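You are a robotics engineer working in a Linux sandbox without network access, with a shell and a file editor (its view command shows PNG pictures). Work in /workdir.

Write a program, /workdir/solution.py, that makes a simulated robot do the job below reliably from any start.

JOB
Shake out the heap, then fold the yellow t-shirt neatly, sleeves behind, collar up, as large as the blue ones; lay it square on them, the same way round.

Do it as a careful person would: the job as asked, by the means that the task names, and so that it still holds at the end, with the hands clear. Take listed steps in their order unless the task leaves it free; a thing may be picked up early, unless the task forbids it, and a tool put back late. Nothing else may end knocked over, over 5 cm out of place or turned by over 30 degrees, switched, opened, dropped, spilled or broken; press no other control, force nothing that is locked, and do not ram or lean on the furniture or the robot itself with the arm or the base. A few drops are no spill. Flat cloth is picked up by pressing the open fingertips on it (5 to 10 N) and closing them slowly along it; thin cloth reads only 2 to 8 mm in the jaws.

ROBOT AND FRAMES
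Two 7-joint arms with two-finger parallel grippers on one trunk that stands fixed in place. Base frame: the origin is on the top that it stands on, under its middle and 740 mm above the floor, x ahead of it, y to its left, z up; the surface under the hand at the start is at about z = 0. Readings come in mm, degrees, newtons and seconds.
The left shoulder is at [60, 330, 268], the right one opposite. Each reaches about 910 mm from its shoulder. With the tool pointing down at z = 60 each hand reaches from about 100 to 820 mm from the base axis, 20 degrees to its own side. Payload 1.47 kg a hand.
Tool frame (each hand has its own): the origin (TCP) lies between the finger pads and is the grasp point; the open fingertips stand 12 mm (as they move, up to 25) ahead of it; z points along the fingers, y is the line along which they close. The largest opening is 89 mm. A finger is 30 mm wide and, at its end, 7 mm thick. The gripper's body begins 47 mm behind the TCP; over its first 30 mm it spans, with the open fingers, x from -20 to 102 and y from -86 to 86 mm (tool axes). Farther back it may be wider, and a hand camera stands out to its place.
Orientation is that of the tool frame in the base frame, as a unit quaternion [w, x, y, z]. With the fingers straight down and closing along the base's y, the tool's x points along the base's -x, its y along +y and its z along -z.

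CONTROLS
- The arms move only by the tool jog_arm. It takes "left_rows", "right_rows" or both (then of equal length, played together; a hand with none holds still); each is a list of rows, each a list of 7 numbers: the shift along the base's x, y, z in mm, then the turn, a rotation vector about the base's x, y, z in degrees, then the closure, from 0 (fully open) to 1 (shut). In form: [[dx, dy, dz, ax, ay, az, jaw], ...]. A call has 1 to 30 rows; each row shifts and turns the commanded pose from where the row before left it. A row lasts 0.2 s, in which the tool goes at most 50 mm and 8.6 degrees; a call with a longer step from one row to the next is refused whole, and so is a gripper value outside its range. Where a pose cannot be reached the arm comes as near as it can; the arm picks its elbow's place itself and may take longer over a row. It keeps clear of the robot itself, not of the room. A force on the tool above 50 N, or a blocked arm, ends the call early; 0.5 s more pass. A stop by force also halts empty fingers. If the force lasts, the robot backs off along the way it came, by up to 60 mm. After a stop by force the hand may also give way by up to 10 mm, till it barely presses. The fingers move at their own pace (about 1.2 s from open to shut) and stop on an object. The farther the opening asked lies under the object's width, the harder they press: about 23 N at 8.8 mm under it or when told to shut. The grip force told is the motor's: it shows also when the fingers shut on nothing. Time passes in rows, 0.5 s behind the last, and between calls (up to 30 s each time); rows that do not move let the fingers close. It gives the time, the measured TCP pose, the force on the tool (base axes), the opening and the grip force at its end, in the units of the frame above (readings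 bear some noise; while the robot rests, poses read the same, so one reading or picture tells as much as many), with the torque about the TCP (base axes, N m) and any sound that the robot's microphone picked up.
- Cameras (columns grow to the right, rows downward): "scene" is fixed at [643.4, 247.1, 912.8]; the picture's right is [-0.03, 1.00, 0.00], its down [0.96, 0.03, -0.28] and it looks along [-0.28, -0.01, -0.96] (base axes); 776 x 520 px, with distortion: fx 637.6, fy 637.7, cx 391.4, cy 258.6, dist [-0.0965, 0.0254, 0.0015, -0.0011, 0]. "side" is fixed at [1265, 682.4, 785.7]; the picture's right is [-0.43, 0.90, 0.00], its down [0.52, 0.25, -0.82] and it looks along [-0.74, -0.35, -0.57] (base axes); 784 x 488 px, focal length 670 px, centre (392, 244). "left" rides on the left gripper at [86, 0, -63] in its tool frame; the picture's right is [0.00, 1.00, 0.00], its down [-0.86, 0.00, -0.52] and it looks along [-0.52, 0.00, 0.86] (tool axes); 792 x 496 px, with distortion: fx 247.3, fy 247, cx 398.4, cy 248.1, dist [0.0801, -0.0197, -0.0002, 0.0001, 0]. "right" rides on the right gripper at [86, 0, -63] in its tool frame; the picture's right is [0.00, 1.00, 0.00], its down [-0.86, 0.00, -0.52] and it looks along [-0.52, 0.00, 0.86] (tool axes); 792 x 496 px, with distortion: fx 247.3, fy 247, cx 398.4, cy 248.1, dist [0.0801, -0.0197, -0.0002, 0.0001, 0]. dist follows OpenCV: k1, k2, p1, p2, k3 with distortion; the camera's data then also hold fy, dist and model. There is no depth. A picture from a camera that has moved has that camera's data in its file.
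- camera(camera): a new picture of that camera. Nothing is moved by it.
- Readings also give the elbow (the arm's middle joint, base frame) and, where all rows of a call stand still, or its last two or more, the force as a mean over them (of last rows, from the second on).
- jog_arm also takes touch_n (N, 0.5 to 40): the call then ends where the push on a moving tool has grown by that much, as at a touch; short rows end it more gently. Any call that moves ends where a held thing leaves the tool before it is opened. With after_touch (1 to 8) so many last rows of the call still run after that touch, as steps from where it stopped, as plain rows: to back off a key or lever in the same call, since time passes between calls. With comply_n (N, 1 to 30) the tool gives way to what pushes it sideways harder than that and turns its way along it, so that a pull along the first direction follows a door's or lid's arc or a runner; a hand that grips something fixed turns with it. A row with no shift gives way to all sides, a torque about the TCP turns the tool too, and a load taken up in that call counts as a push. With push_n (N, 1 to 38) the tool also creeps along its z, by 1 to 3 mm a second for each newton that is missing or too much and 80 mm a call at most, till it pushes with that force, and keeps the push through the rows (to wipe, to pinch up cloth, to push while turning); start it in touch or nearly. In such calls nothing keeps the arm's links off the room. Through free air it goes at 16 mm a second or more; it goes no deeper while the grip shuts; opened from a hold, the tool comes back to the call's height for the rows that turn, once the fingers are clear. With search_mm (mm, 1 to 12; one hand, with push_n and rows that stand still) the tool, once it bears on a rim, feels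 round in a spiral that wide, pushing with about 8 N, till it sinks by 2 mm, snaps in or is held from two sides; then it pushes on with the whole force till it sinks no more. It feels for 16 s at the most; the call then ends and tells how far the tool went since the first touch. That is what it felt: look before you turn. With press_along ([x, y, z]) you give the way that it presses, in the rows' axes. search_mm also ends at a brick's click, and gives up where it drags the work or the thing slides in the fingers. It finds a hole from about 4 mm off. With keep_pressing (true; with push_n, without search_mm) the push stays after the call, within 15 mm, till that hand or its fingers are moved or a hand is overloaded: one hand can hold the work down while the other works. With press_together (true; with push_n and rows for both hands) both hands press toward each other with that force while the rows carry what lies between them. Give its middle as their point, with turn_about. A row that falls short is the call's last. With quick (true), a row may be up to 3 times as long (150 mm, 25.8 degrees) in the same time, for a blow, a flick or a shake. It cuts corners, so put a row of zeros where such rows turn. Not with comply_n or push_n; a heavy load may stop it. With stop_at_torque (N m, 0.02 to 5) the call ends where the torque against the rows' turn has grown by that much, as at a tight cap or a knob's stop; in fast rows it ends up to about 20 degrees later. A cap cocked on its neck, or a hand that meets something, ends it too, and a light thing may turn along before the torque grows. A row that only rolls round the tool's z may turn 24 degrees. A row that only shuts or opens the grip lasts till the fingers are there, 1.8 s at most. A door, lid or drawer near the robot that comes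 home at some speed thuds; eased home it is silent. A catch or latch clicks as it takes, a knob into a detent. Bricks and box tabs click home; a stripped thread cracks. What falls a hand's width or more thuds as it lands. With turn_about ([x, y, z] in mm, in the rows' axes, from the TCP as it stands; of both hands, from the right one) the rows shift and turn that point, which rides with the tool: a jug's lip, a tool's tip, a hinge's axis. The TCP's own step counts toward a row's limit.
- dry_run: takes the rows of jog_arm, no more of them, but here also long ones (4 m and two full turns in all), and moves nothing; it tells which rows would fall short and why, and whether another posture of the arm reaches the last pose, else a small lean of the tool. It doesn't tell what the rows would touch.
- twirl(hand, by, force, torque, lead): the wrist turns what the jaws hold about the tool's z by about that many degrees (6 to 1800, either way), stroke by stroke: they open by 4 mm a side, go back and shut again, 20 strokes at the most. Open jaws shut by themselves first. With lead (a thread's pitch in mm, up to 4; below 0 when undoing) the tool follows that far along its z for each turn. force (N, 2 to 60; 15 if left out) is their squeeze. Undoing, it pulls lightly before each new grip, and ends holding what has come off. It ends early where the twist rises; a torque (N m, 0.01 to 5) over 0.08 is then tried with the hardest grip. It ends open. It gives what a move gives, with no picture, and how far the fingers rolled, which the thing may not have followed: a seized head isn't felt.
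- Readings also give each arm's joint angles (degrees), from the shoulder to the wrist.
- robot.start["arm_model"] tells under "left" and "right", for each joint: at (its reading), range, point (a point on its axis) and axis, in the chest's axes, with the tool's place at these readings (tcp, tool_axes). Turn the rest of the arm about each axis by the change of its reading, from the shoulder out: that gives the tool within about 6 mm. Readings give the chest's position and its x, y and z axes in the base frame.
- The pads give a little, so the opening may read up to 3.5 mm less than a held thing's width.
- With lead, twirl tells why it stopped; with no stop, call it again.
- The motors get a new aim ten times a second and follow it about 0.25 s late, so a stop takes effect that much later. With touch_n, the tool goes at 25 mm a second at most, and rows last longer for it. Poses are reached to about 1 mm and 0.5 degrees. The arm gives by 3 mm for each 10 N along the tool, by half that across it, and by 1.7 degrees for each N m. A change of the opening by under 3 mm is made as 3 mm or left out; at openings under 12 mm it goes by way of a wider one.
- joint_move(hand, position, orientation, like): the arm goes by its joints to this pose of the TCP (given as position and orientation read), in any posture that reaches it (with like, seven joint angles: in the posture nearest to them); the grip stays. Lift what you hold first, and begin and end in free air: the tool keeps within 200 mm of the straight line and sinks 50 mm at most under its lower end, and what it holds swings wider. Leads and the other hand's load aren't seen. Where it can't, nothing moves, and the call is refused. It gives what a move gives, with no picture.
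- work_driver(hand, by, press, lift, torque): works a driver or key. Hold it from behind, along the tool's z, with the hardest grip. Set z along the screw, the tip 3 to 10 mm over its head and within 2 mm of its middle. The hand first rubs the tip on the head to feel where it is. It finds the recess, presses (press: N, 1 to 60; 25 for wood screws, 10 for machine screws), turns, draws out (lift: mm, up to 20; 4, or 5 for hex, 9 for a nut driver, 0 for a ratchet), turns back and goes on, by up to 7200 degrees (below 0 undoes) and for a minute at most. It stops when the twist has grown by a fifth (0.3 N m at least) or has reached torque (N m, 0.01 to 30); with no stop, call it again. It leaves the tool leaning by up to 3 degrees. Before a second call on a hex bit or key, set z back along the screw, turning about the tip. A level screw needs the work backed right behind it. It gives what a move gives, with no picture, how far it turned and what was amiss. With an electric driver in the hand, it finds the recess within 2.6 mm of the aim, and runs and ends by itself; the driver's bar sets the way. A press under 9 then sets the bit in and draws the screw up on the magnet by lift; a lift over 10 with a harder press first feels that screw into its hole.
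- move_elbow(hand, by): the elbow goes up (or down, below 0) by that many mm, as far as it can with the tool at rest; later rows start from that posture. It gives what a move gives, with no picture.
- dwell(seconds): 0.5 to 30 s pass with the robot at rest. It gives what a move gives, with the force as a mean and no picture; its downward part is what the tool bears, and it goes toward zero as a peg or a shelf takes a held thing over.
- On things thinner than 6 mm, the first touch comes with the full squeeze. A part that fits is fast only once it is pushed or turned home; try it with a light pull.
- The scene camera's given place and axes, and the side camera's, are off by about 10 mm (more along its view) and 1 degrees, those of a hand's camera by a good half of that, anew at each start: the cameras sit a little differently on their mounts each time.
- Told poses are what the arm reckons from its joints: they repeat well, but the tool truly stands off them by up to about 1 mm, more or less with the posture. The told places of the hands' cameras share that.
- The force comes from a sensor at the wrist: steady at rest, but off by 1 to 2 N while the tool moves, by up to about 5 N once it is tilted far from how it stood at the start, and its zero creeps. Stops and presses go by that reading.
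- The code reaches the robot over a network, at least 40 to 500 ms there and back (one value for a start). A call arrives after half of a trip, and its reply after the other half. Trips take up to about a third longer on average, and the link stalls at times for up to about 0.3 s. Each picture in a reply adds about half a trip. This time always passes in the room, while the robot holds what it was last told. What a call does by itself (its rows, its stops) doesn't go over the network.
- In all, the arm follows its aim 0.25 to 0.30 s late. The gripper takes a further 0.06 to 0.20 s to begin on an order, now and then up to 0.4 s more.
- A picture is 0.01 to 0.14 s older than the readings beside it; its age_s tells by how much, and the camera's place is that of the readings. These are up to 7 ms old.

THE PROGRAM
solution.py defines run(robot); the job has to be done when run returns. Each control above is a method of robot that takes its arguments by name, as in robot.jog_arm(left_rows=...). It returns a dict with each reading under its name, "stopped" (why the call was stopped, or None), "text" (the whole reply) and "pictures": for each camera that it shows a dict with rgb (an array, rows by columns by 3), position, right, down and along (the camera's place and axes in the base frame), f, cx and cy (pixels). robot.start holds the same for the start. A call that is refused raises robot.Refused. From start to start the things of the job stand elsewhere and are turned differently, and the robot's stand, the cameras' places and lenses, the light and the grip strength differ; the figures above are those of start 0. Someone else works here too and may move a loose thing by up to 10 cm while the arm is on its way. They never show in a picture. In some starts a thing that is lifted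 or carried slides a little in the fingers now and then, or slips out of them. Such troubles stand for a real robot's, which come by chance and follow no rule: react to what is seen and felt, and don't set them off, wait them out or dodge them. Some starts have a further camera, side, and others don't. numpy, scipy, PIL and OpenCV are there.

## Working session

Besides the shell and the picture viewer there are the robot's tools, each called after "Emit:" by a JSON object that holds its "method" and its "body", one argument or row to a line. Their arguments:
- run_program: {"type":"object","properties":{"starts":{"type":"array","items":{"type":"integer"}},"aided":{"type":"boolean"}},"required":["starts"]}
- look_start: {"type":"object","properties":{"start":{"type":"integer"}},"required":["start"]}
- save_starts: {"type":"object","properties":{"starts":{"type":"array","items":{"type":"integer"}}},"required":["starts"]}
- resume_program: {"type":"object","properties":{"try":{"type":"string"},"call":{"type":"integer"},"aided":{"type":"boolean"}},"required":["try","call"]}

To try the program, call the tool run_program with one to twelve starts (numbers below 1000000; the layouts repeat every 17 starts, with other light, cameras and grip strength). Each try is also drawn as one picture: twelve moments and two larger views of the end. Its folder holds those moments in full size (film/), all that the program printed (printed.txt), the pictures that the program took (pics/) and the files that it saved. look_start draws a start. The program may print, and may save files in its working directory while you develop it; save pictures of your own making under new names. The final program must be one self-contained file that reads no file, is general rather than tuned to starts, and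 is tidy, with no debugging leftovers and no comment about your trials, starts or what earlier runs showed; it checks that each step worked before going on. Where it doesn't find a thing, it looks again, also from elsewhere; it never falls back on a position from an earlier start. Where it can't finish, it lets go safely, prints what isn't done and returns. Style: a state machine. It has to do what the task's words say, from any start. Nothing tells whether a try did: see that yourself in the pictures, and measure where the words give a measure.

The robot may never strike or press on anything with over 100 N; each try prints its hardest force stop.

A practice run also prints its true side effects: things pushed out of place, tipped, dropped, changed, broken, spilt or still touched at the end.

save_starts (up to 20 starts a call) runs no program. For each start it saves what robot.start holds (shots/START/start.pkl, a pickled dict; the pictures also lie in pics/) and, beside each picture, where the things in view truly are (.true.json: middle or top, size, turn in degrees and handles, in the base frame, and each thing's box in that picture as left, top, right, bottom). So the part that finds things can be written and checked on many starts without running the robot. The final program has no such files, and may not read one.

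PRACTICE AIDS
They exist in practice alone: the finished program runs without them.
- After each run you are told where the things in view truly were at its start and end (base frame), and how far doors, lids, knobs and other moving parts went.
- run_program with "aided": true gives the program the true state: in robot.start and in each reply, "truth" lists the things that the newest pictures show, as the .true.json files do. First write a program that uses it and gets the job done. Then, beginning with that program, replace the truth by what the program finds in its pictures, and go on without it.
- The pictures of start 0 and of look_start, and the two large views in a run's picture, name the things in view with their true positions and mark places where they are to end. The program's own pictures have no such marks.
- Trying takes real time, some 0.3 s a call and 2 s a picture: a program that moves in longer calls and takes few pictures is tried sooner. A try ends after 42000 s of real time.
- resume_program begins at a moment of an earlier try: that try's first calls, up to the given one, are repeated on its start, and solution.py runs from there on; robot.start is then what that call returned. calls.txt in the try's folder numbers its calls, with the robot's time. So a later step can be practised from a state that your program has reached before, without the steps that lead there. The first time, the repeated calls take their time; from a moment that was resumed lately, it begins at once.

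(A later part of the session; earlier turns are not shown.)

```bash
cd /workdir; cat src/f_plans.py
```

```text
# ---------------------------------------------------------------- planning the folds

BULGE = 20.0            # the last fold and the way to the pile make the shirt this much wider
SINGLY = 6.0            # a side's fold comes out this much wider where one hand makes it
CREASE_ROLL = 38.0      # the length of cloth that the last fold takes up
STROKE = 28.0           # how far the fingers stroke on after letting go
# The arc of a fold: the shares of the way, of the height and of the hand's turn, and how far the fingers lean back.
FOLD_ARC = ((0.1, 0.48, 0.05, 0), (0.25, 0.9, 0.22, 5), (0.5, 1, 0.6, 14), (0.75, 0.87, 0.9, 20), (0.9, 0.43, 1, 24))


def leaning_key(place, yaw, back, base, loose, roam=(0, 0, 0, 0)):
    """A key with the fingers leaning along back. Far from the arm's foot the reach decides the lean instead."""
    forced = easy_lean(place - base)
    return Key(place, yaw, np.add(loose, (forced, forced, 0)), back * max(1 - forced / 30, 0), roam)


def closing_keys(place, yaw, ahead, base, swing=15, stroke=STROKE):
    """Set the cloth down with the fingers leaning back, stroke on ahead and leave."""
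    beyond = place + stroke * ahead
    return [leaning_key(place, yaw, -24 * ahead, base, (26, 26, swing)), Key(beyond + 2 * UP, yaw),
            leaning_key(beyond + HOVER * UP, yaw, -12 * ahead, base, (35, 35, swing + 10))]


def fold_keys(grip, yaw, base, stroke, target, highest, pull):
    """Carry an edge over to the target, turning it as its mirror image turns and pulling it along the crease.
    The arc is as low as lets the cloth peel off the table without dragging."""
    way = target - grip.held
    height, crease = min(0.8 * max(norm(way[:2]) / 2, 28), highest), bearing(way) + 90
    twist, ahead = wrap(2 * (crease - bearing(grip.outward) - 90)), heading(2 * crease - bearing(grip.outward))
    arc = [leaning_key(grip.held + share * way + rise * height * UP + min(5 * share, 1) * pull, yaw + turned * twist,
                       -lean * ahead, base, (12 + lean + 0.12 * rise * height, 28, 15 + abs(twist) / 6))
           for share, rise, turned, lean in FOLD_ARC]
    return arc + closing_keys(target + pull / 2, yaw + twist, ahead, base, 15 + abs(twist) / 9, stroke)


def side_profile(outline, frame, side):
    """Places up the shirt, and how far out its edge lies at each."""
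    ups = np.arange(14, 432, 8.0)
    return ups, np.array([outline.extent(frame.at((0, up)), side * frame.side) for up in ups])


def hem_line(outline, frame, outs):
    """How far up the frame the hem lies, at these distances from the middle."""
    return 100 - np.median([outline.extent(frame.at((out, 100)), -frame.up) for out in outs])


class Folder:
    """Plans the folds from the shirt's outline."""

    def __init__(self, handler, size):
        self.handler, self.size, self.width = handler, size, size[0] - BULGE

    def plan(self, targets):
        """The course that takes one grip or two to their targets, or None.
        Where the arms are cramped, the jaws may turn farther and stroke less."""
        for licence, (_, grips) in itertools.product((0, 25), self.handler.hands_for(list(targets))):
            course = self.handler.plan(grips, lambda hand, yaw: fold_keys(
                grips[hand], yaw, self.handler.bases[hand], STROKE - 0.6 * licence, *targets[grips[hand]]), licence)
            if course:
                return course
        return None

    def side(self, outline, frame, side, line, second):
        """Courses that fold a side in along a line: by its hem and its sleeve, at once if both hands can reach,
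        or else by where it still sticks out most. A single hand may take the edge a little farther up or down."""
        def reach(up):
            return outline.extent(frame.at((0, up)), side * frame.side)

        def target(up, depth, height, inward=0.0):
            edge = frame.at((side * reach(up), up))
            grip = Grip(edge + (self.handler.room.ground(edge) + 3) * UP, side * frame.side, depth)
            if reach(up) < line + 10 or self.handler.footing(grip.middle, 30) < 18:
                return {}
            held = side * frame.local(grip.held)[0]
            return {grip: (frame.at((side * min(2 * (line - inward) - held, held - 10), up)) + height * UP, 100, 0 * UP)}

        def singly(up, depth, height):
            for shift in (0, -30, 30, -55, 55, 80):
                targets = target(up + shift, depth, height, SINGLY * (up == hem))
                course = self.plan(targets) if targets else None
                if course:
                    course.makeshift += abs(shift) / 6
                    return course
            raise NoWay("the arms cannot fold the side in where the shirt lies")

        ups, outs = side_profile(outline, frame, side)
        hem = hem_line(outline, frame, side * (line - np.array([15, 30]))) + 16
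        sleeve, worst = (outs - 500 * (np.abs(ups - SLEEVE_TIP[1] - 5) > 55)).argmax(), (outs - ups / 20).argmax()
        edges = [edge for edge in ((hem, 9, 11), (ups[sleeve], 12, 11 + 12 * second)) if reach(edge[0]) > line + 28]
        edges = edges or [(ups[worst] + 4, np.clip((outs[worst] - line) / 2.2, 8, 11), 13)]
        both = {**target(*edges[0]), **target(*edges[1])} if len(edges) == 2 else {}
        course = self.plan(both) if len(both) == 2 else None
        return [course] if course else [singly(*edge) for edge in edges]

    def half(self, outline, frame):
        """The course that brings the shoulders over onto the hem, and where the folded shirt will lie."""
        (ups, right), (_, left) = (side_profile(outline, frame, side) for side in (1, -1))
        slope, offset = np.polyfit(ups[2:-3], (right - left)[2:-3] / 2, 1)
        frame = Frame(frame.at((offset, 0)), frame.angle - np.degrees(slope))
        hem = hem_line(outline, frame, (-80, -40, 0, 40, 80))
        top = 200 + np.mean([outline.extent(frame.at((side * NECK_SIDE[0], 200)), frame.up) for side in (1, -1)])
        crease = (hem + top - CREASE_ROLL) / 2
        targets = {}
        for side in (1, -1):
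            outward = heading(frame.angle - 45 * side)
            grip = Grip(outline.tip(frame.at((side * self.size[0] / 2, top - 25)), outward) + 6 * UP, outward, 13)
            out, up = frame.local(grip.held)
            targets[grip] = frame.at((out, 2 * crease - up)) + 22 * UP, 68, 10 * side * frame.side
        course = self.plan(targets)
        if course is None:
            raise NoWay("the arms cannot fold the shirt in half where it lies")
        return course, Box(frame.at((0, crease - self.size[1] / 2 + 18)), frame.angle + 180, self.size)

    def cost(self, frames):
        """Roughly how hard the three folds are for shirts that lie flat in these frames."""
        def paths(held, targets):
            return [frames.at([a, np.add(a, b) / 2, b]) + [[0, 0, 5], [0, 0, 60], [0, 0, 15]] for a, b in zip(held, targets)]

        def both(a, b):
            return np.minimum(self.handler.pair_cost(a, b), self.handler.pair_cost(b, a))

        cost = both(*paths([(85, 425), (-85, 425)], [(85, 20), (-85, 20)]))
        for side in (1, -1):
            pair = paths([(side * 150, 16), (side * 235, 345)], [(side * 30, 16), (side * -55, 345)])
            singly = sum(np.minimum(*(reach.path_cost(path) for reach in self.handler.reach.values())) for path in pair)
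            cost = cost + np.minimum(both(*pair), singly + HANDLING)
        return cost


# ---------------------------------------------------------------- planning the way of the folded shirt to the pile

DRAW_UP_TO = 300.0
DRAG = 25.0             # the folded shirt is drawn this far along the pile after it is set down, to straighten it
SHOULDER_DEPTH = 22.0   # the hem may show from under the shoulders, so the jaws must reach well in to hold both
GYRATION = 86.0         # how far from its middle the friction under the folded shirt acts
SPREAD = 4.0            # each of two hands pulls this far outward to keep the edge between them taut


def line_angle(left, right):
    """How far the line from the right hand to the left one is turned from that of the shoulders."""
    return wrap(bearing(left - right) - 90)


Gate = collections.namedtuple("Gate", "hand middle way")


def gateway(feet, start, goal):
    """The gate between the pole and an arm's foot that a way leads through, and its direction there; or None."""
    for hand, foot in feet.items():
        across = unit(np.cross(UP, foot))
        before, after = across @ start, across @ goal
        if before * after < 0 and -10 < (start + (goal - start) * before / (before - after)) @ unit(foot) < norm(foot) + 150:
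            return Gate(hand, foot / 2, across * np.sign(after))
    return None


def trailed(packet, held, target):
    """Where a folded shirt comes to lie that is drawn straight to a target by one point: it follows like a trailer."""
    lever, way = at_height(held - packet.origin, 0), at_height(target - held, 0)
    askew = np.radians(wrap(bearing(way) - bearing(lever)))
    turn = askew - 2 * np.arctan(np.tan(askew / 2) * np.exp(-norm(way) * norm(lever) / (GYRATION ** 2 + lever @ lever)))
    return Box(target - spin(turn * UP) @ lever, packet.angle + np.degrees(turn), packet.size)


Move = collections.namedtuple("Move", "course goal lifted")


class Carrier:
    """The hands draw the folded shirt onto the pile by an edge. Where they cannot, they lift it by its shoulders
    and lay it down, crease first, on the pile or short of it, from where it can be drawn on."""
    LANDINGS = ((0, 0), (0, 0), (40, 0), (80, 0), (120, 25), (120, -25), (250, 0))      # how short, how much turned

    def __init__(self, handler, size):
        self.handler, self.room, self.size = handler, handler.room, size

    def misfit(self, packet):
        """How far the worst edge of the folded shirt lies from the pile's."""
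        corners = self.room.pile.local(packet.corners())
        return max(np.abs(corners.max(0) - self.size / 2).max(), np.abs(corners.min(0) + self.size / 2).max())

    def cost(self, packets):
        """Roughly how hard it is to lift folded shirts that lie so, with the hands the right way round for the pile."""
        pile, costs = self.room.pile, []
        for side in (1, -1):
            left, right = (packets.at([(out, 100), (out, -50), (out, -95)]) + np.outer([10, 190, 280], UP)
                           for out in (85 * side, -85 * side))
            crossed = np.maximum(abs(line_angle(side * pile.side, 0 * UP)) - 80, 0) / 15
            costs.append(self.handler.pair_cost(left, right) + crossed ** 2)
        return np.minimum(*costs) + norm(packets.origin - pile.origin) / 400

    def grip(self, edge, outward, depth):
        """A grip of the folded shirt's edge; None where the fingers would meet a flank of the pile."""
        outside = self.room.pile.outside(edge - np.outer([-10, depth, 2 * depth + 10], outward))
        on_pile = outside[-1] < -18
        if on_pile or outside.min() > 26:
            return Grip(edge + (10 + self.room.pile.height if on_pile else 5) * UP, outward, depth, 25, not on_pile)
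        return None

    def edge_grips(self, outline, packet):
        """Grips along the upper edge."""
        edges = [packet.at((out, outline.extent(packet.at((out, 0)), packet.up)))
                 for out in np.linspace(-1, 1, 9) * min(packet.size[0] / 2 - 32, 75)]
        return list(filter(None, (self.grip(edge, packet.up, 15) for edge in edges)))

    def shoulder_holds(self, outline, packet):
        """Ways for the hands to take the two corners at the collar."""
        ways = {side: heading(packet.angle - 45 * side) for side in (1, -1)}
        corners = [self.grip(outline.tip(packet.at(packet.size / 2 * (side, 1)), way), way, SHOULDER_DEPTH) for side, way in ways.items()]
        holds = self.handler.hands_for(corners) if all(corners) else []
        return [grips for cost, grips in holds if cost < holds[0][0] + 12 and self.handler.plan(grips, lambda hand, yaw: [])]

    def plan(self, outline, packet):
        """The next move toward the pile."""
        pile, misfit, draw = self.room.pile, self.misfit(packet), self.draw(outline, packet)
        if draw and self.misfit(draw.goal) < 0.3 * misfit + 12 and misfit < DRAW_UP_TO:
            return draw
        for (short, turn), grips in itertools.product(self.LANDINGS, self.shoulder_holds(outline, packet)):
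            goal = Box(pile.origin + short * heading(pile.angle + turn / 2), pile.angle + turn, packet.size)
            if self.misfit(goal) < max(misfit - 20, 20) and self.has_room(goal):
                course = self.handler.plan(grips, functools.partial(self.lift_keys, grips, packet, goal))
                if course and (not short or self.draw(drawn(goal.corners()), goal)):
                    return Move(course, goal, True)
        if draw:
            return draw
        raise NoWay("the arms cannot bring the folded shirt to the pile from there")

    def has_room(self, packets):
        edges = np.r_[CORNERS, (CORNERS + np.roll(CORNERS, 1, 0)) / 2] * packets.size / 2
        return self.handler.free(packets.at(edges), 30, 500).min() > -12

    def lift_keys(self, grips, packet, goal, hand, yaw):
        """Lift till the shirt hangs, set its crease down just beyond the goal's far edge and draw it down into place.
        It passes a gate edge on; the arm that has to reach round the pole follows, and keeps its wrist near the gate."""
        grip, base, ground = grips[hand], self.handler.bases[hand], self.room.ground
        local, line = packet.local(grip.held), line_angle(grips["left"].held, grips["right"].held)
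        hang, turn = packet.size[1] / 2 + local[1], wrap(line + goal.angle - packet.angle) - line
        low, far, near = ground(packet.origin), ground(goal.at((0, -80))), ground(goal.at(local))
        top, gate = hang + max(low, far) + 25, gateway(self.handler.bases, packet.origin, goal.at((0, 60)))

        def key(frame, turned, back, z, roam=(0, 0, 0, 0)):
            place = frame.at(local + [SPREAD * np.sign(local[0]), -back]) + z * UP
            beyond = at_height(place - gate.middle, 0) if gate and gate.hand != hand and frame is goal else 0 * UP
            return Key(place, yaw + turned, np.array([15, 28, 25]) + np.array([0.2, 0.14, 0.1]) * z + easy_lean(place - base) * np.array([1, 1, 0]),
                       unit(beyond) * min(0.15 * norm(beyond), 45), roam)

        keys = [key(packet, 0, 0.2 * hang, 0.35 * hang + low), key(packet, 0, 0.7 * hang, 0.9 * hang + low, (20, 20, 0, 6)),
                key(packet, 0, 0.9 * hang, top, (50, 50, 0, 15))]
        for step in (-130, 0) if gate else ():
            turned = line_angle(gate.way if gate.hand == "left" else -gate.way, 0 * UP) - line
            keys.append(key(Frame(gate.middle + step * gate.way, packet.angle + turned), turned, local[1], top + 30, (90, 90, 40, 35)))
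        keys += [key(goal, turn, local[1], top + 30, (40, 40, 20, 20))] if gate else []
        keys += [key(goal, turn, hang + DRAG, top, (12, 12, 8, 4)), key(goal, turn, hang + DRAG, 0.88 * hang + far, (8, 8, 0, 0)),
< truncated lines 255-297 >
...le) + ends[0, 1] * aside
        return np.ptp(ends[:, 0]) > 105 and ends[0, 0] * ahead < moment < ends[1, 0] * ahead and abs(aside) < 0.7 * ahead

    def draw_keys(self, grips, start, goal, hand, yaw):
        """Raise the edge to just over the pile and draw it along: by two hands on an arc, by one straight."""
        grip, base = grips[hand], self.handler.bases[hand]
        local, shares = start.local(grip.held), np.linspace(0, 1, 3 + int(norm(goal.origin - start.origin) / 80))
        stages = start.toward(goal, shares)
        places = (stages.at([local + [SPREAD * np.sign(local[0]), 0]])[:, 0] if len(grips) == 2
                  else start.at(local) + np.outer(shares, goal.at(local) - start.at(local))) + (self.room.pile.height + 18) * UP
        keys = [leaning_key(place, yaw + angle - start.angle, -20 * heading(angle), base, (25, 28, 25))
                for place, angle in zip(places[:-1], stages.angle)]
        return keys + closing_keys(places[-1], yaw + stages.angle[-1] - start.angle, goal.up, base, 25)


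# ---------------------------------------------------------------- planning where and how the shirt is laid out

SLACK, DIAGONAL = 20.0, 40.0    # the hands are so much wider apart than the cloth lies; they hold its corners at this slant
OVERRUN = 35.0                  # the laid cloth ends so far beyond the hands


class Hold:
    """A way to hold the shirt up: how near it brings it to lying flat, how far apart the hands are at most,
    how far and how wide the cloth hangs, where on the laid cloth it is likely to be taken next,
    and how far it is drawn along in laying it down."""

    def __init__(self, worth, span, hang, width, next_grips, trail=None):
        self.worth, self.span, self.hang, self.width, self.next_grips = worth, span, hang, width, next_grips
        self.trail = trail or hang + 70


# By the parts in the hands: hem corners (H), sleeve tips (S), shoulders (A).
HOLDS = {"HH": Hold(1.0, 315, 450, 340, [(150, 15), (-150, 15)]),
         "AA": Hold(0.62, 300, 410, 400, [(150, 400), (-150, 400)]),
         "SS": Hold(0.55, 460, 380, 400, [(120, 370), (-120, 370)]),
         "AS": Hold(0.55, 380, 400, 400, [(140, 390), (-140, 390)]),
         "HS": Hold(0.5, 460, 380, 440, [(170, 60), (100, 340)]),
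         "AH": Hold(0.42, 450, 380, 440, [(170, 60), (100, 340)])}
ONE_HAND = Hold(0.25, 0, 520, 220, [(0, 40), (0, 420)])
# Only the hem is laid out, wherever there is room, for the hands to swap its corners.
SWAP = Hold(0.93, 315, 450, 340, HOLDS["HH"].next_grips, trail=210)


class Laying:
    """A way to lay out the hanging cloth by drawing it along: the spot, the side of it (1, -1) at which
    the left hand ends, and the share of the cloth's length that it is lifted by. May stand for many spots."""
    SHARES = np.array([1, 0.7, 0.35, 0.08, 0])

    def __init__(self, room, hold, spot, side, lift):
        self.room, self.hold, self.spot, self.side, self.lift = room, hold, spot, side, lift

    def end(self, hand):
        return self.side if hand == "left" else -self.side

    def footprint(self):
        """Points on which the cloth should come to lie."""
        hold = self.hold
        return self.spot.at(ring(0 * UP, 0.6)[:, :2] * (hold.width + 100 * (hold.span > 0), hold.trail) + (0, hold.trail / 2 - 30))

    def path(self, hand, span):
        """A hand's places from the top down."""
        outs = self.end(hand) * (span + SLACK * (self.SHARES > 0)) / 2 * (span > 0)
        places = self.spot.at(np.c_[outs, OVERRUN + np.minimum(self.SHARES * (self.hold.hang + 70), self.hold.trail)])
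        heights = np.maximum(self.SHARES * self.lift * self.hold.hang, self.room.ground(places)) + 8 + 4 * (self.SHARES > 0)
        return places + heights[..., None] * UP

    def keys(self, bases, grips, span, hand, yaw):
        """Rise in three keys, move apart, come down the path, stroke on and leave.
        The jaws turn square to the hanging cloth, and then to the slant at which a corner is laid down."""
        grip, base, path = grips[hand], bases[hand], self.path(hand, span)
        middle, top = np.mean([grip.held for grip in grips.values()], 0), self.path(hand, 0)[0]
        if len(grips) == 2:
            line = line_angle(grips["left"].held, grips["right"].held)
            turn, slant = line_angle(self.side * self.spot.side, 0 * UP) - line, DIAGONAL * self.end(hand)
            square = turn + wrap(2 * (line - yaw - 90)) / 2
        else:
            turn, slant = wrap(bearing(path[-1] - base) - bearing(grip.held - base)), 0
            square = turn + wrap(2 * (self.spot.angle - yaw - 90 - turn)) / 2
        out = unit(grip.held - middle) * np.clip(norm(grip.held - middle) - 4, 0, span / 2)
        gate, swing = gateway(bases, middle, top), 0 if self.hold in (HOLDS["HH"], SWAP) else 35
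        centres = middle + np.outer([0.1, 0.55, 1], top - middle)
        if gate:
            centres[:2] = middle, gate.middle
        keys = [Key(at_height(centre + spin(np.radians(share * turn) * UP) @ out, height * top[2]), yaw + share * square,
                    (85 * height, 40 * height + 35, 45 + swing), roam=roam)
                for centre, share, height, roam in zip(centres, (0.1, 0.55, 1), (0.3, 0.8, 1),
                                                       ((30, 30, 30, 10), (110, 110, 60, 35), (25, 25, 10, 15)))]
        keys.append(Key(path[0], yaw + square))
        keys += [Key(place, yaw + square + (1 - share) * slant, (roll, pitch + easy_lean(path[-1] - base) / 2, 20 + 35 * share + swing))
                 for place, share, roll, pitch in zip(path[1:], self.SHARES[1:], (75, 55, 35), (60, 55, 40))]
        return keys + closing_keys(path[-1], yaw + square + slant, heading(self.spot.angle + 180 + slant), base, 15 + swing)


TRUNK = pattern({1: 108, -1: 108})      # the part of the shirt that stays where it is when the sides are folded in


class Spots:
    """Places all over the table for laying the shirt out. The grips end near a spot's origin, the cloth trails up."""

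    def __init__(self, handler, folder, carrier):
        self.handler, self.folder, self.carrier, room, size = handler, folder, carrier, handler.room, carrier.size
        u, v, angle = np.meshgrid(np.arange(room.end - TABLE_LENGTH, room.end, 30.0),
                                  np.arange(room.wall - TABLE_DEPTH, room.wall, 30.0), np.arange(0, 360, 12.0))
        frames = Frame(u.reshape(-1, 1) * room.axes[0] + v.reshape(-1, 1) * room.axes[1], angle.ravel())
        usable = handler.free(frames.at([(0, 20), (0, 150), (0, 260)]), 0, 500).min(1) > 30
        self.frames = frames = frames[usable]
        outline = pattern()[::3]
        beyond = np.maximum(np.abs(outline[:, 0]) - 135, 0)
        gaps = handler.free(frames.at(outline), 0.7 * beyond, beyond)
        cramped = (np.maximum(25 - gaps, 0) / 14) ** 2 + (np.maximum(25 - handler.free(frames.at(outline)), 0) / 50) ** 2
        roomy = (cramped.max(1) < 40) & (handler.free(frames.at(TRUNK[::3])).min(1) > 0)
        frames = frames[roomy]
        folded = Box(frames.at((0, size[1] / 2 - 10)), frames.angle + 180, size)
        costs = np.full(u.size, 250.0)
        costs[np.flatnonzero(usable)[roomy]] = cramped.max(1)[roomy] + folder.cost(frames) + carrier.cost(folded)
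        nearby = ndi.uniform_filter(np.minimum(costs, costs.min() + 65).reshape(u.shape), 3, mode=["nearest", "nearest", "wrap"])
        self.folding = (0.6 * costs + 0.4 * nearby.ravel())[usable]   # how hard the rest of the job is from each spot
        self.holding = {hold: self.holding_after(hold) for hold in (*HOLDS.values(), ONE_HAND)}
        self.home, self.again, self.proven = self.frames[self.folding.argmin()], {}, np.zeros(len(self.folding))
        self.weigh(0)
        for _ in range(12):
            self.bears_out(self.home)

    def holding_after(self, hold):
        """How hard it is to take the cloth next, after this hold: with the left hand at the first grip, and at the second."""
        places = self.frames.at(hold.next_grips) + 8 * UP
        shaky = (np.maximum(45 - self.handler.footing(places), 0) ** 2).sum(1) / (40 if hold is HOLDS["HH"] else 200)
        return np.minimum([self.handler.pair_cost(places[:, [k]], places[:, [1 - k]]) + shaky for k in (0, 1)], 60)

    def nearness(self, frame, reach=60.0):
        apart = norm(self.frames.origin - frame.origin) ** 2 + (4 * wrap(self.frames.angle - frame.angle)) ** 2
        return np.exp(-apart / reach ** 2)

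    def bears_out(self, frame):
        """Whether a spot is what it is taken for: one that counts as fit for folding is rehearsed, if none near has been."""
        nearest = self.nearness(frame).argmax()
        try:
            if self.proven[nearest] < 0.5 and self.folding[nearest] < self.again[1][nearest]:
                self.rehearse(frame)
        except NoWay:
            return False
        return True

    def shun(self, frame):
        self.proven *= 1 - self.nearness(frame, 80)
        self.weigh(25 * self.nearness(frame, 80))

    def rehearse(self, frame):
        """Plan the folds and the way to the pile in full for a shirt that lies flat in this frame.
        The spots round it count as easier or harder from then on."""
        folds, courses, line = {}, [], self.folder.width / 2
        try:
            if self.handler.free(frame.at(TRUNK)).min() < -15:
                raise NoWay("the shirt does not lie on the bare table")
            for side in (1, -1):
                courses += self.folder.side(drawn(frame.at(pattern(folds))), frame, side, line, bool(folds))
                folds[side] = line
            course, packet = self.folder.half(drawn(frame.at(pattern(folds))), frame)
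            courses.append(course)
            while self.carrier.misfit(packet) > 10:
                if len(courses) > 8:
                    raise NoWay("the way to the pile is too long from there")
                move = self.carrier.plan(drawn(packet.corners()), packet)
                courses, packet = courses + [move.course], move.goal
        except NoWay:
            self.shun(frame)
            raise
        self.proven += self.nearness(frame)
        self.weigh((sum(max(course.strain - 3, 0) + course.makeshift + 4 for course in courses) - 26) * self.nearness(frame))

    def weigh(self, extra):
        """Add to the cost of folding at each spot. Then reckon the best spot anew, and the cost of going on from each
        by another laying. The side at which the left hand must end for the back to come up stays the same
        from one laying to the next, unless the hem is laid so that the hands can swap corners."""
        hem, hands = HOLDS["HH"], dict.fromkeys(HANDS)
        self.folding = self.folding + extra
        last = {side: self.layings(hands, hem, {side: self.folding})[0] for side in (1, -1)}
        least, best = min(last.values(), key=by_cost)
        self.folding, self.home, left = self.folding - least, best.spot, {side: last[side][0] - least for side in last}

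        def again():
            return {face: HANDLING + np.minimum(self.holding[hem][0] + left[face], self.holding[hem][1] + left[-face]) for face in (1, -1)}

        worse = -best.side
        swapping = {side: again()[side * worse] for side in (1, -1)}
        left[worse] = min(left[worse], *(self.layings(hands, hold, swapping)[0][0] for hold in (hem, SWAP)))
        self.again = again()

    def liking(self, hold, sureness, keeping_side):
        """How much is left to do after a laying from this hold, at each spot, by the side at which the left hand ends."""
        holding = self.holding[HOLDS["HH"] if hold is SWAP else hold]
        if hold not in (HOLDS["HH"], SWAP):
            astray = norm(self.frames.at((0, 240)) - self.home.at((0, 240)))
            return dict.fromkeys((1, -1), 0.7 * holding.min(0) + 0.1 * holding.max(0) + astray / 50)
        flat = 0 if hold is SWAP else 0.7 if sureness == 1 else 0.25
        after = {1: flat * np.minimum(self.folding, self.again[1]) + (1 - flat) * self.again[1], -1: self.again[-1]}
        return {side: sureness * ((after[side * keeping_side] if keeping_side else (after[1] + after[-1]) / 2) - HANDLING)
                + (1 - sureness) * holding.min(0) for side in (1, -1)}

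    def layings(self, grips, hold, liking):
        """A few different layings, the best first, with their costs.
        Liking gives more cost for each spot, by the side of it at which the left hand ends."""
        handler, frames, hands = self.handler, self.frames, list(grips)
        footprint = np.stack(np.meshgrid(np.linspace(-0.5, 0.5, 4) * hold.width, np.linspace(0, max(hold.trail - 50, 330), 5)), -1)
        gaps = handler.free(frames.at(footprint.reshape(-1, 2)), 18, 500 if hold is SWAP else 25)
        cramped = (np.maximum(30 - gaps, 0) ** 2).mean(1) / 60
        starts = frames.at([(-hold.span / 2, hold.trail + OVERRUN), (hold.span / 2, hold.trail + OVERRUN)])
        cramped += (np.maximum(60 - handler.room.from_walls(starts), 0) ** 2).sum(1) / 300
        if len(hands) == 1:     # what slips from a single hand is to fall on the table
            cramped += (np.maximum(130 - handler.room.on_table(starts[:, 0]), 0) / 30) ** 2
        if hold is HOLDS["HH"]:     # the hanging sleeves are not to brush the robot's columns
            sleeves = frames.at(list(itertools.product((-215, -110, 0, 110, 215), (450, 555))))
            cramped += (np.maximum(10 - handler.from_posts(sleeves).min(1), 0) / 16) ** 2
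        direct = all(grip and not gateway(handler.bases, grip.held, self.home.at((0, 240))) for grip in grips.values())
        options = []
        for side in list(liking)[:len(hands)]:
            base = cramped + liking[side]
            near = np.argsort(base)[:2500]
            for lift, low in ((1, 0), (0.87, 3.5), (0.74, 14)):
                paths = {hand: Laying(handler.room, hold, frames[near], side, lift).path(hand, hold.span)[:, [0, 1, 2, 4]] for hand in hands}
                for hand, path in paths.items() if direct else ():
                    rise = grips[hand].held + np.array([[0.1, 0.1, 0.3], [0.55, 0.55, 0.8]]) * (path[:, :1] - grips[hand].held)
                    paths[hand] = np.concatenate([rise, path], 1)
                hard = handler.pair_cost(paths["left"], paths["right"]) if len(hands) == 2 else handler.reach[hands[0]].path_cost(paths[hands[0]])
                cost = base[near] + low + hard + 60 * (hard > 36)
                options += [(cost[i], Laying(handler.room, hold, frames[near[i]], side, lift)) for i in np.argsort(cost)[:80]]
        chosen, tried = [], []
        for cost, laying in sorted(options, key=by_cost):
            path = laying.path(hands[0], hold.span)
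            if len(chosen) < 5 and all(norm(path - earlier).max() > 70 for earlier in tried):
                tried.append(path)
                chosen.append((cost, laying))
        return chosen
```

```bash
cd /workdir; nproc; ls runs | tail -40 | tr '\n' ' '; echo; cat /tmp/smoke.py | head -40; for r in $(ls -d runs/* | tail -34); do n=$(wc -l < $r/calls.txt 2>/dev/null); echo "$r calls=$n $(stat -c %y $r/printed.txt 2>/dev/null | cut -c6-19) $(tail -n 2 $r/printed.txt 2>/dev/null | tr '\n' ' ' | cut -c1-110)"; done
```

```text
2
019_start3 019_start5 019_start8 019_start9 020_start3 021_start3 022_start3 023_start3 024_start3 025_start34 025_start35 025_start36 025_start38 025_start43 025_start48 031_start106 031_start109 031_start110 031_start111 031_start113 031_start116 032_start104 032_start105 032_start112 032_start114 032_start118 032_start128 033_start128 034_start1000 034_start1001 034_start1002 034_start1003 034_start1004 034_start1005 035_start1006 035_start1007 035_start1008 035_start1009 035_start1010 035_start1011 
import sys,os; sys.path.insert(0,'/workdir/dev'); sys.path.insert(0,'/workdir')
import mock,runpy
os.makedirs('/tmp/smoke',exist_ok=True); os.chdir('/tmp/smoke')
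g=runpy.run_path('/workdir/solution.py'); g['run'].__globals__['MOST']=int(sys.argv[2]); g['run'].__globals__['LONGEST']=float(os.environ.get('LONGEST',38000)); g['run'](mock.Mock(int(sys.argv[1]),0,slip=0))
runs/022_start3 calls=314 12-29 17:06:54 57 camera scene  | think 0.0 real 2/506 t 586.0(+0.0)  END 17:06:54 
runs/023_start3 calls=301 12-29 17:30:29 44 camera scene  | think 0.0 real 2/709 t 619.0(+0.0)  END 17:30:29 
runs/024_start3 calls=309 12-29 17:57:29 51 camera scene  | think 0.0 real 2/816 t 585.8(+0.0)  END 17:57:29 
runs/025_start34 calls=397 12-29 19:46:20 378 camera scene  | think 0.0 real 1/5976 t 684.8(+0.0)  Not done: the yellow shirt does not lie folded on the
runs/025_start35 calls=507 12-29 21:00:49 bringing the folded shirt onto the pile Not done: the yellow shirt does not lie folded on the pile. Stopped wh
runs/025_start36 calls=453 12-29 20:16:31   HOLD swap sure 1.00 straight spot [367, 10] 252 side 1 keep -1 lift 1 strain 2.9 cost 9 l[471, 124, 5]>[219,
runs/025_start38 calls=390 12-29 19:45:53 378 camera scene  | think 0.0 real 1/5945 t 825.8(+0.0)  Not done: the yellow shirt does not lie folded on the
runs/025_start43 calls=303 12-29 19:30:22 bringing the folded shirt onto the pile Not done: the yellow shirt does not lie folded on the pile. Stopped wh
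runs/025_start48 calls=900 12-29 18:36:52   TROUBLE Trouble('the hands find no place to look from') Not done: the yellow shirt does not lie folded on th
runs/031_start106 calls=249 12-30 00:02:49   NECK top 116 contrast 0.072 Not done: the yellow shirt does not lie folded on the pile. Stopped while checki
runs/031_start109 calls=284 12-30 00:02:22   HOLD swap sure 1.00  spot [348, 37] 252 side 1 keep -1 lift 1 strain 0.6 cost 8 l[477, 108, 5]>[193, 71, 12]
runs/031_start110 calls=127 12-29 22:47:14 125 camera scene  | think 0.0 real 1/2589 t 217.4(+0.0)  Not done: the yellow shirt does not lie folded on the
runs/031_start111 calls=245 12-29 23:44:25     TRUE {'centre': [-184.0, 105.0, 51.0], 'size': None, 'yaw': None, 'top_z': 94.0, 'neck': [-102.0, 219.0, 4
runs/031_start113 calls=317 12-30 00:09:10     TRUE {'centre': [258.0, 78.0, 55.0], 'size': None, 'yaw': None, 'top_z': 75.0, 'neck': [228.0, 203.0, 33.0
runs/031_start116 calls=225 12-30 00:02:02   HOLD HH sure 1.00  spot [452, -597] 60 side -1 keep -1 lift 1 strain 1.6 cost 10 l[266, -370, 9]>[323, -505,
runs/032_start104 calls=302 12-30 02:48:56     TRUE {'centre': [-219.0, 92.0, 58.0], 'size': None, 'yaw': None, 'top_z': 92.0, 'neck': [-131.0, 174.0, 43
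runs/032_start105 calls=387 12-30 03:19:15   NECK top 126 contrast 0.028 Not done: the yellow shirt does not lie folded on the pile. Stopped while checki
runs/032_start112 calls=346 12-30 03:00:22     TRUE {'centre': [-197.0, 135.0, 57.0], 'size': None, 'yaw': None, 'top_z': 89.0, 'neck': [-80.0, 200.0, 44
runs/032_start114 calls=234 12-30 02:34:40     TRUE {'centre': [-231.0, 100.0, 56.0], 'size': None, 'yaw': None, 'top_z': 78.0, 'neck': [-168.0, 209.0, 4
runs/032_start118 calls=329 12-30 03:24:43   NECK top 122 contrast 0.048 Not done: the yellow shirt does not lie folded on the pile. Stopped while checki
runs/032_start128 calls=201 12-30 02:21:56     TRUE {'centre': [-167.0, 109.0, 57.0], 'size': None, 'yaw': None, 'top_z': 81.0, 'neck': [-107.0, 214.0, 4
runs/033_start128 calls=251 12-30 07:17:00 State.SHAKE_OUT BLUE [-163.0, 122.0, 31.0] 61.0 END 07:17:00 
runs/034_start1000 calls=158 12-30 08:57:30                     ~~~~~~~~~~~^^^^^^^^^^^^^^^^^^^^^^^^^^^^^^^^^^^^^^^^^^^^^^^ _pickle.PicklingError: Can't pi
runs/034_start1001 calls=221 12-30 10:06:15   HOLD one sure 0.15  spot [346, 29] 204 side 1 keep 0 lift 1 strain 0.0 cost 1 r[332, 33, 7]>[314, 15, 9] lea
runs/034_start1002 calls=378 12-30 10:22:47   HOLD one sure 0.06  spot [617, -22] 192 side 1 keep 0 lift 1 strain 3.0 cost 12 l[-303, 166, 53]>[582, -29, 
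runs/034_start1003 calls=258 12-30 09:12:30   PACKET at [-0.   7.3] turn 3.5 size [205.3 233.2] want [213.4 242.2] misfit 9 {'size': 0.41, 'sticking out':
runs/034_start1004 calls=360 12-30 10:04:29   HOLD AA sure 0.98  spot [296, 496] 336 side -1 keep 0 lift 1 strain 0.6 cost 7 l[352, 203, 11]>[389, 619, 8]
runs/034_start1005 calls=239 12-30 09:12:14                     ~~~~~~~~~~~^^^^^^^^^^^^^^^^^^^^^^^^^^^^^^^^^^^^^^^^^^^^^^^ _pickle.PicklingError: Can't pi
runs/035_start1006 calls=295 12-30 15:31:30   PACKET at [ 3.6 -2.4] turn 1.8 size [233.7 233.2] want [215.9 244.2] misfit 16 {'size': 0.81, 'sticking out'
runs/035_start1007 calls=399 12-30 16:05:00   HOLD HH sure 1.00 straight spot [235, 184] 288 side -1 keep -1 lift 1 strain 3.9 cost 32 l[490, 47, 6]>[386,
runs/035_start1008 calls=304 12-30 15:04:35   PACKET at [2.9 0.6] turn 4.2 size [226.4 228.5] want [217.3 246.2] misfit 15 {'size': 0.81, 'sticking out': 
runs/035_start1009 calls=474 12-30 16:28:25   PACKET at [-4.6  1.6] turn -5.7 size [225.8 224.5] want [218.  245.7] misfit 19 {'size': 0.97, 'sticking out
runs/035_start1010 calls=649 12-30 16:03:43   HOLD one sure 0.33  spot [599, -174] 168 side 1 keep 0 lift 1 strain 2.4 cost 5 r[-21, 109, 9]>[564, -167, 9
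runs/035_start1011 calls=428 12-30 16:05:15   HOLD SS sure 0.61  spot [303, 454] 336 side -1 keep 0 lift 1 strain 0.6 cost 3 l[364, 653, 7]>[429, 650, 10]
```

```bash
cd /workdir; sed -n 254,299p src/f_plans.py; for r in 033_start128 034_start1003 035_start1006 035_start1008 035_start1009 035_start1010; do echo "== $r"; grep -a -E "^(State\.|bringing|folding|shaking|done|checking the folded shirt)|real" runs/$r/printed.txt | grep -a -v "^[0-9]* \(jog\|camera\|joint\|dwell\|move_elbow\|dry\)" | head -3 | cut -c1-160; grep -a -o "real [0-9]*/[0-9]* t [0-9.]*" runs/$r/printed.txt | tail -1; done
```

```text
        keys += [key(goal, turn, hang + DRAG, top, (12, 12, 8, 4)), key(goal, turn, hang + DRAG, 0.88 * hang + far, (8, 8, 0, 0)),
                 key(goal, turn, 0.55 * hang + DRAG, 0.45 * hang + max(far, near), (8, 8, 0, 0)), key(goal, turn, 10 + DRAG, near + 34)]
        ahead = heading(bearing(grip.outward) + turn)
        return keys + closing_keys(key(goal, turn, -4, near + 18).position, yaw + turn, ahead, base, 35, 0.8 * grip.opening)

    def draw(self, outline, packet):
        """The move that best draws the shirt toward the pile; or None."""
        rated = []
        for cost, grips, start, goal in self.draws(outline, packet):
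            end = goal.facing(goal.angle + packet.angle - start.angle)
            if self.misfit(end) < self.misfit(packet) - 5 and self.has_room(start.toward(goal, np.linspace(0.1, 1, 10))):
                rated.append((cost + (self.misfit(end) / 8) ** 2, grips, start, goal, end))
        for _, grips, start, goal, end in sorted(rated, key=by_cost)[:6]:
            for _, taken in self.handler.hands_for(grips):
                course = self.handler.plan(taken, functools.partial(self.draw_keys, taken, start, goal))
                if course and course.strain < 6:
                    return Move(course, end, False)
        return None

    def draws(self, outline, packet):
        """Ways to draw the shirt by two points of an edge or, a short way, by one:
        their cost, the grips, and the shirt with that edge up before and after."""
        pile = self.room.pile
        for quarter in (0, 90, 180, 270):
            start, goal = (box.facing(box.angle + quarter) for box in (packet, Box(pile.origin, pile.angle, self.size)))
            grips = self.edge_grips(outline, start)
            goal = Box(goal.at((0, np.clip((goal.size - start.size)[1] / 2, 0, 10))), goal.angle, start.size)
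            if len(grips) > 1 and self.can_steer(start, goal, grips[0], grips[-1]):
                yield 0, [grips[0], grips[-1]], start, goal
            for grip in grips:
                target = goal.at(start.local(grip.held))
                for _ in range(3):
                    target = target + 0.8 * (goal.origin - trailed(start, grip.held, target).origin)
                way = at_height(target - grip.held, 0)
                if norm(way) < 280 and min(unit(way) @ start.up, unit(way) @ unit(grip.held - start.origin)) > 0.6:
                    cost = 3 + norm(way) / 20 + (start.local(grip.held)[0] / 40) ** 2 + 3 * (quarter == 0)
                    yield cost, [grip], start, trailed(start, grip.held, target)

    @staticmethod
    def can_steer(start, goal, *grips):
        """Whether both grips pull, and neither would have to push, on the arc from start to goal."""
        stage = start.toward(goal, np.float64(0.01))
        (aside, ahead), ends = start.local(stage.origin), start.local(np.array([grip.held for grip in grips]))
        moment = GYRATION ** 2 * np.radians(stage.angle - start.angle) + ends[0, 1] * aside
        return np.ptp(ends[:, 0]) > 105 and ends[0, 0] * ahead < moment < ends[1, 0] * ahead and abs(aside) < 0.7 * ahead

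== 033_start128
folding the shirt in half
checking the folded shirt
bringing the folded shirt onto the pile
real 2/2082 t 514.1
== 034_start1003
shaking the shirt out
shaking the shirt out
shaking the shirt out
real 2/5958 t 507.9
== 035_start1006
shaking the shirt out
shaking the shirt out
shaking the shirt out
real 3/8645 t 676.7
== 035_start1008
shaking the shirt out
shaking the shirt out
shaking the shirt out
real 2/7028 t 676.3
== 035_start1009
shaking the shirt out
shaking the shirt out
shaking the shirt out
real 3/12059 t 995.0
== 035_start1010
shaking the shirt out
shaking the shirt out
shaking the shirt out
real 2/10578 t 1139.4
```

```bash
cd /workdir; grep -n "class Chart" -A62 src/d_sight.py | cut -c1-170; grep -n "def footing" -A12 src/e_moves.py; grep -n "def ground" -A8 src/b_arm.py; grep -n "^class Grip" -A22 src/e_moves.py
```

```text
161:class Chart(Grid):
162-    """A square as seen from above, put together from views, the most trusted first.
163-    What it shows is taken to lie at a height over the table or, with an overhang given, over the table and the pile."""
164-
165-    def __init__(self, centre, half, views, room, height, overhang=None, step=2.0):
166-        super().__init__(at_height(centre, height) - [half, half, 0], step)
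167-        line = np.arange(int(2 * half / step) // 5 * 5) * step
168-        self.cells = self.origin + np.stack([*np.meshgrid(line, line), np.zeros((len(line),) * 2)], -1)
169-        self.height, self.overhang = height, overhang
170-        if overhang is not None:
171-            self.cells[..., 2] += room.ground(self.cells, overhang)
172-        self.near_table = room.on_table(self.cells) > -70
173-        self.source = np.full(self.cells.shape[:2], -1)
174-        self.layers = []
175-        coarse = self.cells[2::5, 2::5]
176-        for index, view in enumerate(views):
177-            pixels = view.project(self.cells)
178-            if view.position[2] > SHELF_HEIGHT:
179-                for level in (SHELF_HEIGHT, min(SHELF_HEIGHT + 200, view.position[2])):
180-                    crossing = self.cells + (view.position - self.cells) * level / view.position[2]
181-                    pixels[crossing @ room.axes[1] > room.wall - SHELF_DEPTH - 15] = -999
182-            clear = unhidden(view.position, coarse.reshape(-1, 3), view.blinds).reshape(coarse.shape[:2])
183-            seen = np.kron(clear, np.ones((5, 5), bool)) & view.holds(pixels)
184-            self.source[seen & (self.source < 0)] = index
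185-            self.layers.append((view, pixels))
186-
187-    def merged(self, colour, unknown=-1):
188-        """A colour's measure, laid out on the chart. Where no view is sure to be clear, the first may yet show it."""
189-        layers = [cv2.remap(colour(view.rgb), pixels, None, cv2.INTER_LINEAR) for view, pixels in self.layers]
190-        merged = np.where(layers[0] > 0, layers[0], unknown)
191-        for index, values in enumerate(layers):
192-            merged[self.source == index] = values[self.source == index]
193-        return merged
194-
195-    def outline(self, colour, least=4000.0):
196-        """The outline of the largest patch of a colour, or None."""
197-        mask = largest_patch((self.merged(colour) > 0) & self.near_table)
198-        return Outline(self, mask) if mask.sum() * self.step ** 2 > least else None
199-
200-    def hidden(self, points):
201-        """Whether no view shows these points."""
202-        return self.at(np.pad(self.source[1:-1, 1:-1] < 0, 1, constant_values=True).astype(float), points) > 0
203-
204-
205-def largest_patch(mask):
206-    labels, count = ndi.label(ndi.binary_opening(mask, iterations=1))
207-    if not count:
208-        return np.zeros_like(mask)
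209-    return ndi.binary_fill_holes(labels == np.bincount(labels.ravel())[1:].argmax() + 1)
210-
211-
212-class Outline:
213-    """The outline of a patch on a grid: its rim in steps of about 8 mm, with the way inward at each."""
214-
215-    def __init__(self, grid, mask):
216-        self.grid, self.mask = grid, mask
217-        self.area = mask.sum() * grid.step ** 2
218-        inner, outer = (cv2.distanceTransform(m.astype(np.uint8), cv2.DIST_L2, 5) for m in (mask, ~mask))
219-        self.depth = (inner - outer - mask + 0.5) * grid.step
220-        stride = int(8 / grid.step)
221-        self.points = grid.place(np.argwhere(mask[::stride, ::stride])[:, ::-1] * stride)
222-        self.centre = self.points.mean(0)
223-        contour = max(cv2.findContours(mask.astype(np.uint8), cv2.RETR_EXTERNAL, cv2.CHAIN_APPROX_NONE)[0], key=len)
122:    def footing(self, points, over_edge=0.0):
123-        """How far the points lie from where the fingers find nothing level and firm to press on."""
124-        return np.minimum(self.free(points, over_edge, 500), np.abs(self.room.pile.outside(points) - 3) - 17)
125-
126-    def pair_cost(self, left, right):
127-        """How hard it is for the two hands to go along these paths (..., stages, 3) without the arms meeting."""
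128-        cost = np.array(self.reach["left"].path_cost(left) + self.reach["right"].path_cost(right))
129-        near = cost < 40
130-        left, right = self.reach["left"].bones(left[near]), self.reach["right"].bones(right[near])
131-        cost[near] += (np.maximum(175 - sphere_gaps(left, 0, right, 0).min((1, 2)), 0) / 20) ** 2
132-        return cost
133-
134-    # ---- going about with empty hands
142:    def ground(self, points, overhang=0.0):
143-        """The height at which cloth would lie at these points: it drapes down from the pile, or from so far beyond it."""
144-        if self.pile is None:
145-            return 0 * points[..., 0]
146-        return self.pile.height * np.clip(0.8 - (self.pile.outside(points) - overhang) / 50, 0, 1)
147-
148-    def gaps(self, centres):
149-        """The gap between each sphere of an arm and the nearest fixed thing."""
150-        u, v, z = np.moveaxis(centres @ self.axes.T - [self.end, self.wall, 0], -1, 0)
61:class Grip:
62-    """A grasp of an edge with all its layers: one finger stands on the cloth and stays there,
63-    the other is set down beside the cloth and sweeps the edge against the first.
64-    At a thick edge the jaws tilt more and press harder, so that the second finger stays down on the table."""
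65-
66-    def __init__(self, edge, outward, depth=DEPTH, play=15.0, thick=False):
67-        self.outward, self.opening, self.play = unit(at_height(outward, 0)), 2 * depth + 12, play
68-        self.tilt, self.force = (15, 8) if thick else (6, 5)
69-        self.middle = edge - depth * self.outward
70-        self.held = self.middle - 0.4 * self.opening * self.outward
71-
72-    def yaws(self, base):
73-        """The tool's yaws that close the jaws across the edge, the easier first. A tool that has to lean
74-        far must close across its lean instead, so that both fingers touch."""
75-        radial = bearing(self.held - base)
76-        turn = wrap(2 * (bearing(self.outward) + 90 - radial)) / 2
77-        allowed = np.interp(easy_lean(self.middle - base), [3, 15, 35], [90, 45, 12])
78-        if allowed < 90:
79-            return [radial + np.clip(turn, -allowed, allowed)]
80-        return [radial + turn, radial + turn - np.copysign(180, turn)]
81-
82-    def keys(self, yaw, base):
83-        pitch = min(22 + easy_lean(self.middle - base), STEEPEST)
```

```bash
cd /workdir; diff -rq src src_034 | wc -l; grep -n "^BULGE\|^ON_PILE\|^NEAR_ENOUGH\|^LONGEST" src/*.py; for r in 033_start128 022_start3 023_start3 024_start3 034_start1003 035_start1008; do echo "== $r $(wc -l < runs/$r/calls.txt)"; grep -a -o "^[0-9]* [a-z_]* .*real [0-9]*/[0-9]* t [0-9.]*" runs/$r/printed.txt | sed -n '1p;$p' | sed 's/ .*real/ real/' ; done
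```

```text
6
src/f_plans.py:5:BULGE = 20.0            # the last fold and the way to the pile make the shirt this much wider
src/i_job.py:6:LONGEST = 38000.0       # seconds after which the shirt is not taken up again
src/i_job.py:7:ON_PILE = 16.5          # how far an edge of the folded shirt may end from the pile's
src/i_job.py:8:NEAR_ENOUGH = 23.0      # and how far where the arms can do no better
== 033_start128 251
1 real 24/37 t 300.6
97 real 2/2082 t 514.1
== 022_start3 314
1 real 27/39 t 511.8
57 real 2/506 t 586.0
== 023_start3 301
1 real 39/53 t 513.1
44 real 2/709 t 619.0
== 024_start3 309
1 real 40/53 t 512.7
51 real 2/816 t 585.8
== 034_start1003 258
1 real 41/110 t 0.0
246 real 2/5958 t 507.9
== 035_start1008 304
1 real 45/92 t 0.0
292 real 2/7028 t 676.3
```

```bash
cd /workdir; export OPENBLAS_NUM_THREADS=1; cp -r src src_035; python - <<'EOF'
import sys; sys.path.insert(0,'dev')
from ed import edit
edit('src/g_eyes.py',
('''or None. Cloth that overlaps the pile lies higher."""''',
 '''or None.
        Cloth that overlaps the pile lies higher, and a bundle on top of it stands out over its edge."""'''),
('''< -15).sum() > 12:
''','''< -15).sum() > 12:
            if self.room.pile.outside(outline.centre) < -60 and outline.area < 110000:
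                height, overhang = PACKET_HEIGHT, OVERHANG
'''))
edit('src/h_holds.py',
('1.1 + 0.14 * len','1.05 + 0.11 * len'),
('''    def choices(self, outline, spread):
''','''    def edges(self, outline):
        """Places along the rim to take the cloth at, and how fit each is.
        Where the fingers find no footing at the rim, they go farther in."""
        edges, fitness = outline.rim.copy(), np.zeros(len(outline.rim))
        for level in (3, 2, 1, 0):
            sunk, middles, beyond = (outline.rim + (20 * level + step * HEAP_DEPTH) * outline.inward for step in range(3))
            usable = self.usable(middles) & (outline.inside(beyond) > 3)
            edges[usable], fitness[usable] = sunk[usable], 0.3 ** level
        return edges, fitness

    def choices(self, outline, spread):
'''),
('''        hem_found, middles, peaks = bool(found), outline.rim + HEAP_DEPTH * outline.inward, []
        usable = self.usable(middles) & (outline.inside(middles + HEAP_DEPTH * outline.inward) > 3)
''','''        edges, fitness = self.edges(outline)
        hem_found, middles, peaks = bool(found), edges + HEAP_DEPTH * outline.inward, []
'''),
('/ 1e4) * usable *','/ 1e4) * fitness *'),
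('edge = outline.rim[best] + (','edge = edges[best] + ('))
edit('src/f_plans.py',
('BULGE = 20.0 ','BULGE = 27.0 '),
('DRAW_UP_TO = 300.0\n','DRAW_UP_TO = 300.0      # the folded shirt is drawn to the pile from at most so far,\nLIFT_FROM = 40.0        # and lifted from at least so far\n'),
('''        for (short, turn), grips in itertools.product(self.LANDINGS, self.shoulder_holds(outline, packet)):
''','''        holds = self.shoulder_holds(outline, packet) if misfit > LIFT_FROM else []
        for (short, turn), grips in itertools.product(self.LANDINGS, holds):
'''),
('''        if len(hands) == 1:     # what''','''        ends = frames.at([(side * (hold.span / 2 + out), up) for side in (1, -1) for out, up in ((0, OVERRUN), (20, 10))])
        cramped += (np.maximum(40 - handler.room.pile.outside(ends), 0) ** 2).sum(1) / 150
        if len(hands) == 1:     # what'''))
edit('src/i_job.py',
('ON_PILE = 16.5 ','ON_PILE = 20.0 '),('NEAR_ENOUGH = 23.0','NEAR_ENOUGH = 24.0'),
('''        misfit, size = self.carrier.misfit(self.packet), self.room.pile.size - (0 if self.moves else WIDENING, 0)
''','''        size = self.room.pile.size - (0 if self.moves else WIDENING, 0)
'''),
('''        worst, placed = max(flaws, key=flaws.get), misfit < ON_PILE + min(self.moves, 5)
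''','''        flaws["creases"] *= 1 if self.moves else 0.5    # ridges hang out on the way to the pile
        worst = max(flaws, key=flaws.get)
'''),
('if self.neat and placed:','if self.neat and self.carrier.misfit(self.packet) < ON_PILE + min(self.moves, 3):'),
('''        if not self.neat and (placed or not self.moves or flaws[worst] > min(1 + misfit / 30, 2.5)):
''','''        astray = self.carrier.misfit(Box(self.packet.origin, self.packet.angle, self.room.pile.size))
        leeway = min(astray / 30, 1.5) * (astray > 12) if self.moves else 0.35
        if not self.neat and flaws[worst] > 1 + leeway:
'''))
EOF
python dev/build.py - && python -m pyflakes solution.py 2>/dev/null; cp solution.py /workdir/dev/final_clean.txt
( FLAT=1 B1=1 ELL=10 LONGEST=400 timeout 170 python -u /tmp/smoke.py 3 9 > /tmp/s1.txt 2>&1 & B1=1 ELL=10 LONGEST=400 timeout 170 python -u /tmp/smoke.py 2 9 > /tmp/s2.txt 2>&1; wait ); tail -n 22 /tmp/s1.txt | cut -c1-150; echo ----; tail -n 14 /tmp/s2.txt | cut -c1-150
```

```text
2874 lines
finding the pile of blue shirts
   MOCK clearance -7 jm {'left': (-7, 13, -7, [388.0, -55.0, 276.0]), 'right': (172, 26, 172, [356.0, -495.0, 351.0])}
seeing how the yellow shirt lies
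shaking the shirt out
seeing how the yellow shirt lies
shaking the shirt out
seeing how the yellow shirt lies
shaking the shirt out
seeing how the yellow shirt lies
shaking the shirt out
seeing how the yellow shirt lies
shaking the shirt out
----
finding the pile of blue shirts
seeing how the yellow shirt lies
shaking the shirt out
seeing how the yellow shirt lies
shaking the shirt out
seeing how the yellow shirt lies
shaking the shirt out
seeing how the yellow shirt lies
shaking the shirt out
```

```bash
cd /workdir; export OPENBLAS_NUM_THREADS=1; cat dev/mk.sh; ls -t /tmp/mock_*.txt | head -6; for f in $(ls -t /tmp/mock_*.txt | head -4); do echo "== $f"; grep -a -E "^(shaking|folding|bringing|done|Not)" $f | cut -c1-9 | uniq -c | tr '\n' ' '; echo; done; grep -n "FLAT\|B1\|ELL" dev/mock.py | cut -c1-220
```

```text
#!/bin/bash
# quiet mock runs: logs in /tmp/mock_START.txt
export OPENBLAS_NUM_THREADS=1
for a in "$@"; do python /workdir/dev/mock.py $a > /tmp/mock_$a.txt 2>&1; done
/tmp/mock_16.txt
/tmp/mock_6.txt
/tmp/mock_9.txt
/tmp/mock_15:3.txt
/tmp/mock_14:3.txt
/tmp/mock_15:2.txt
== /tmp/mock_16.txt
     10 shaking t       1 Not done: 
== /tmp/mock_6.txt
      7 shaking t       2 folding a       1 folding t       1 Not done: 
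== /tmp/mock_9.txt
      2 folding a       1 folding t       3 bringing        1 Not done: 
== /tmp/mock_15:3.txt
     21 shaking t       1 Not done: 
18:        s.c=gen.Cloth(16.5,int(r.integers(20)),ell=float(os.environ.get('ELL',0)) or r.uniform(11,15),mu=r.uniform(.4,.6),mug=.45,th=2.6,soft=.1); acts.heap(s.c,r)
96:        if os.environ.get('FLAT'): flat_start(m)
97:        import b1; (b1 if os.environ.get('B1') else hooks).run(m); loc=m.pile.local(m.c.x[:,:3].astype(float))
```

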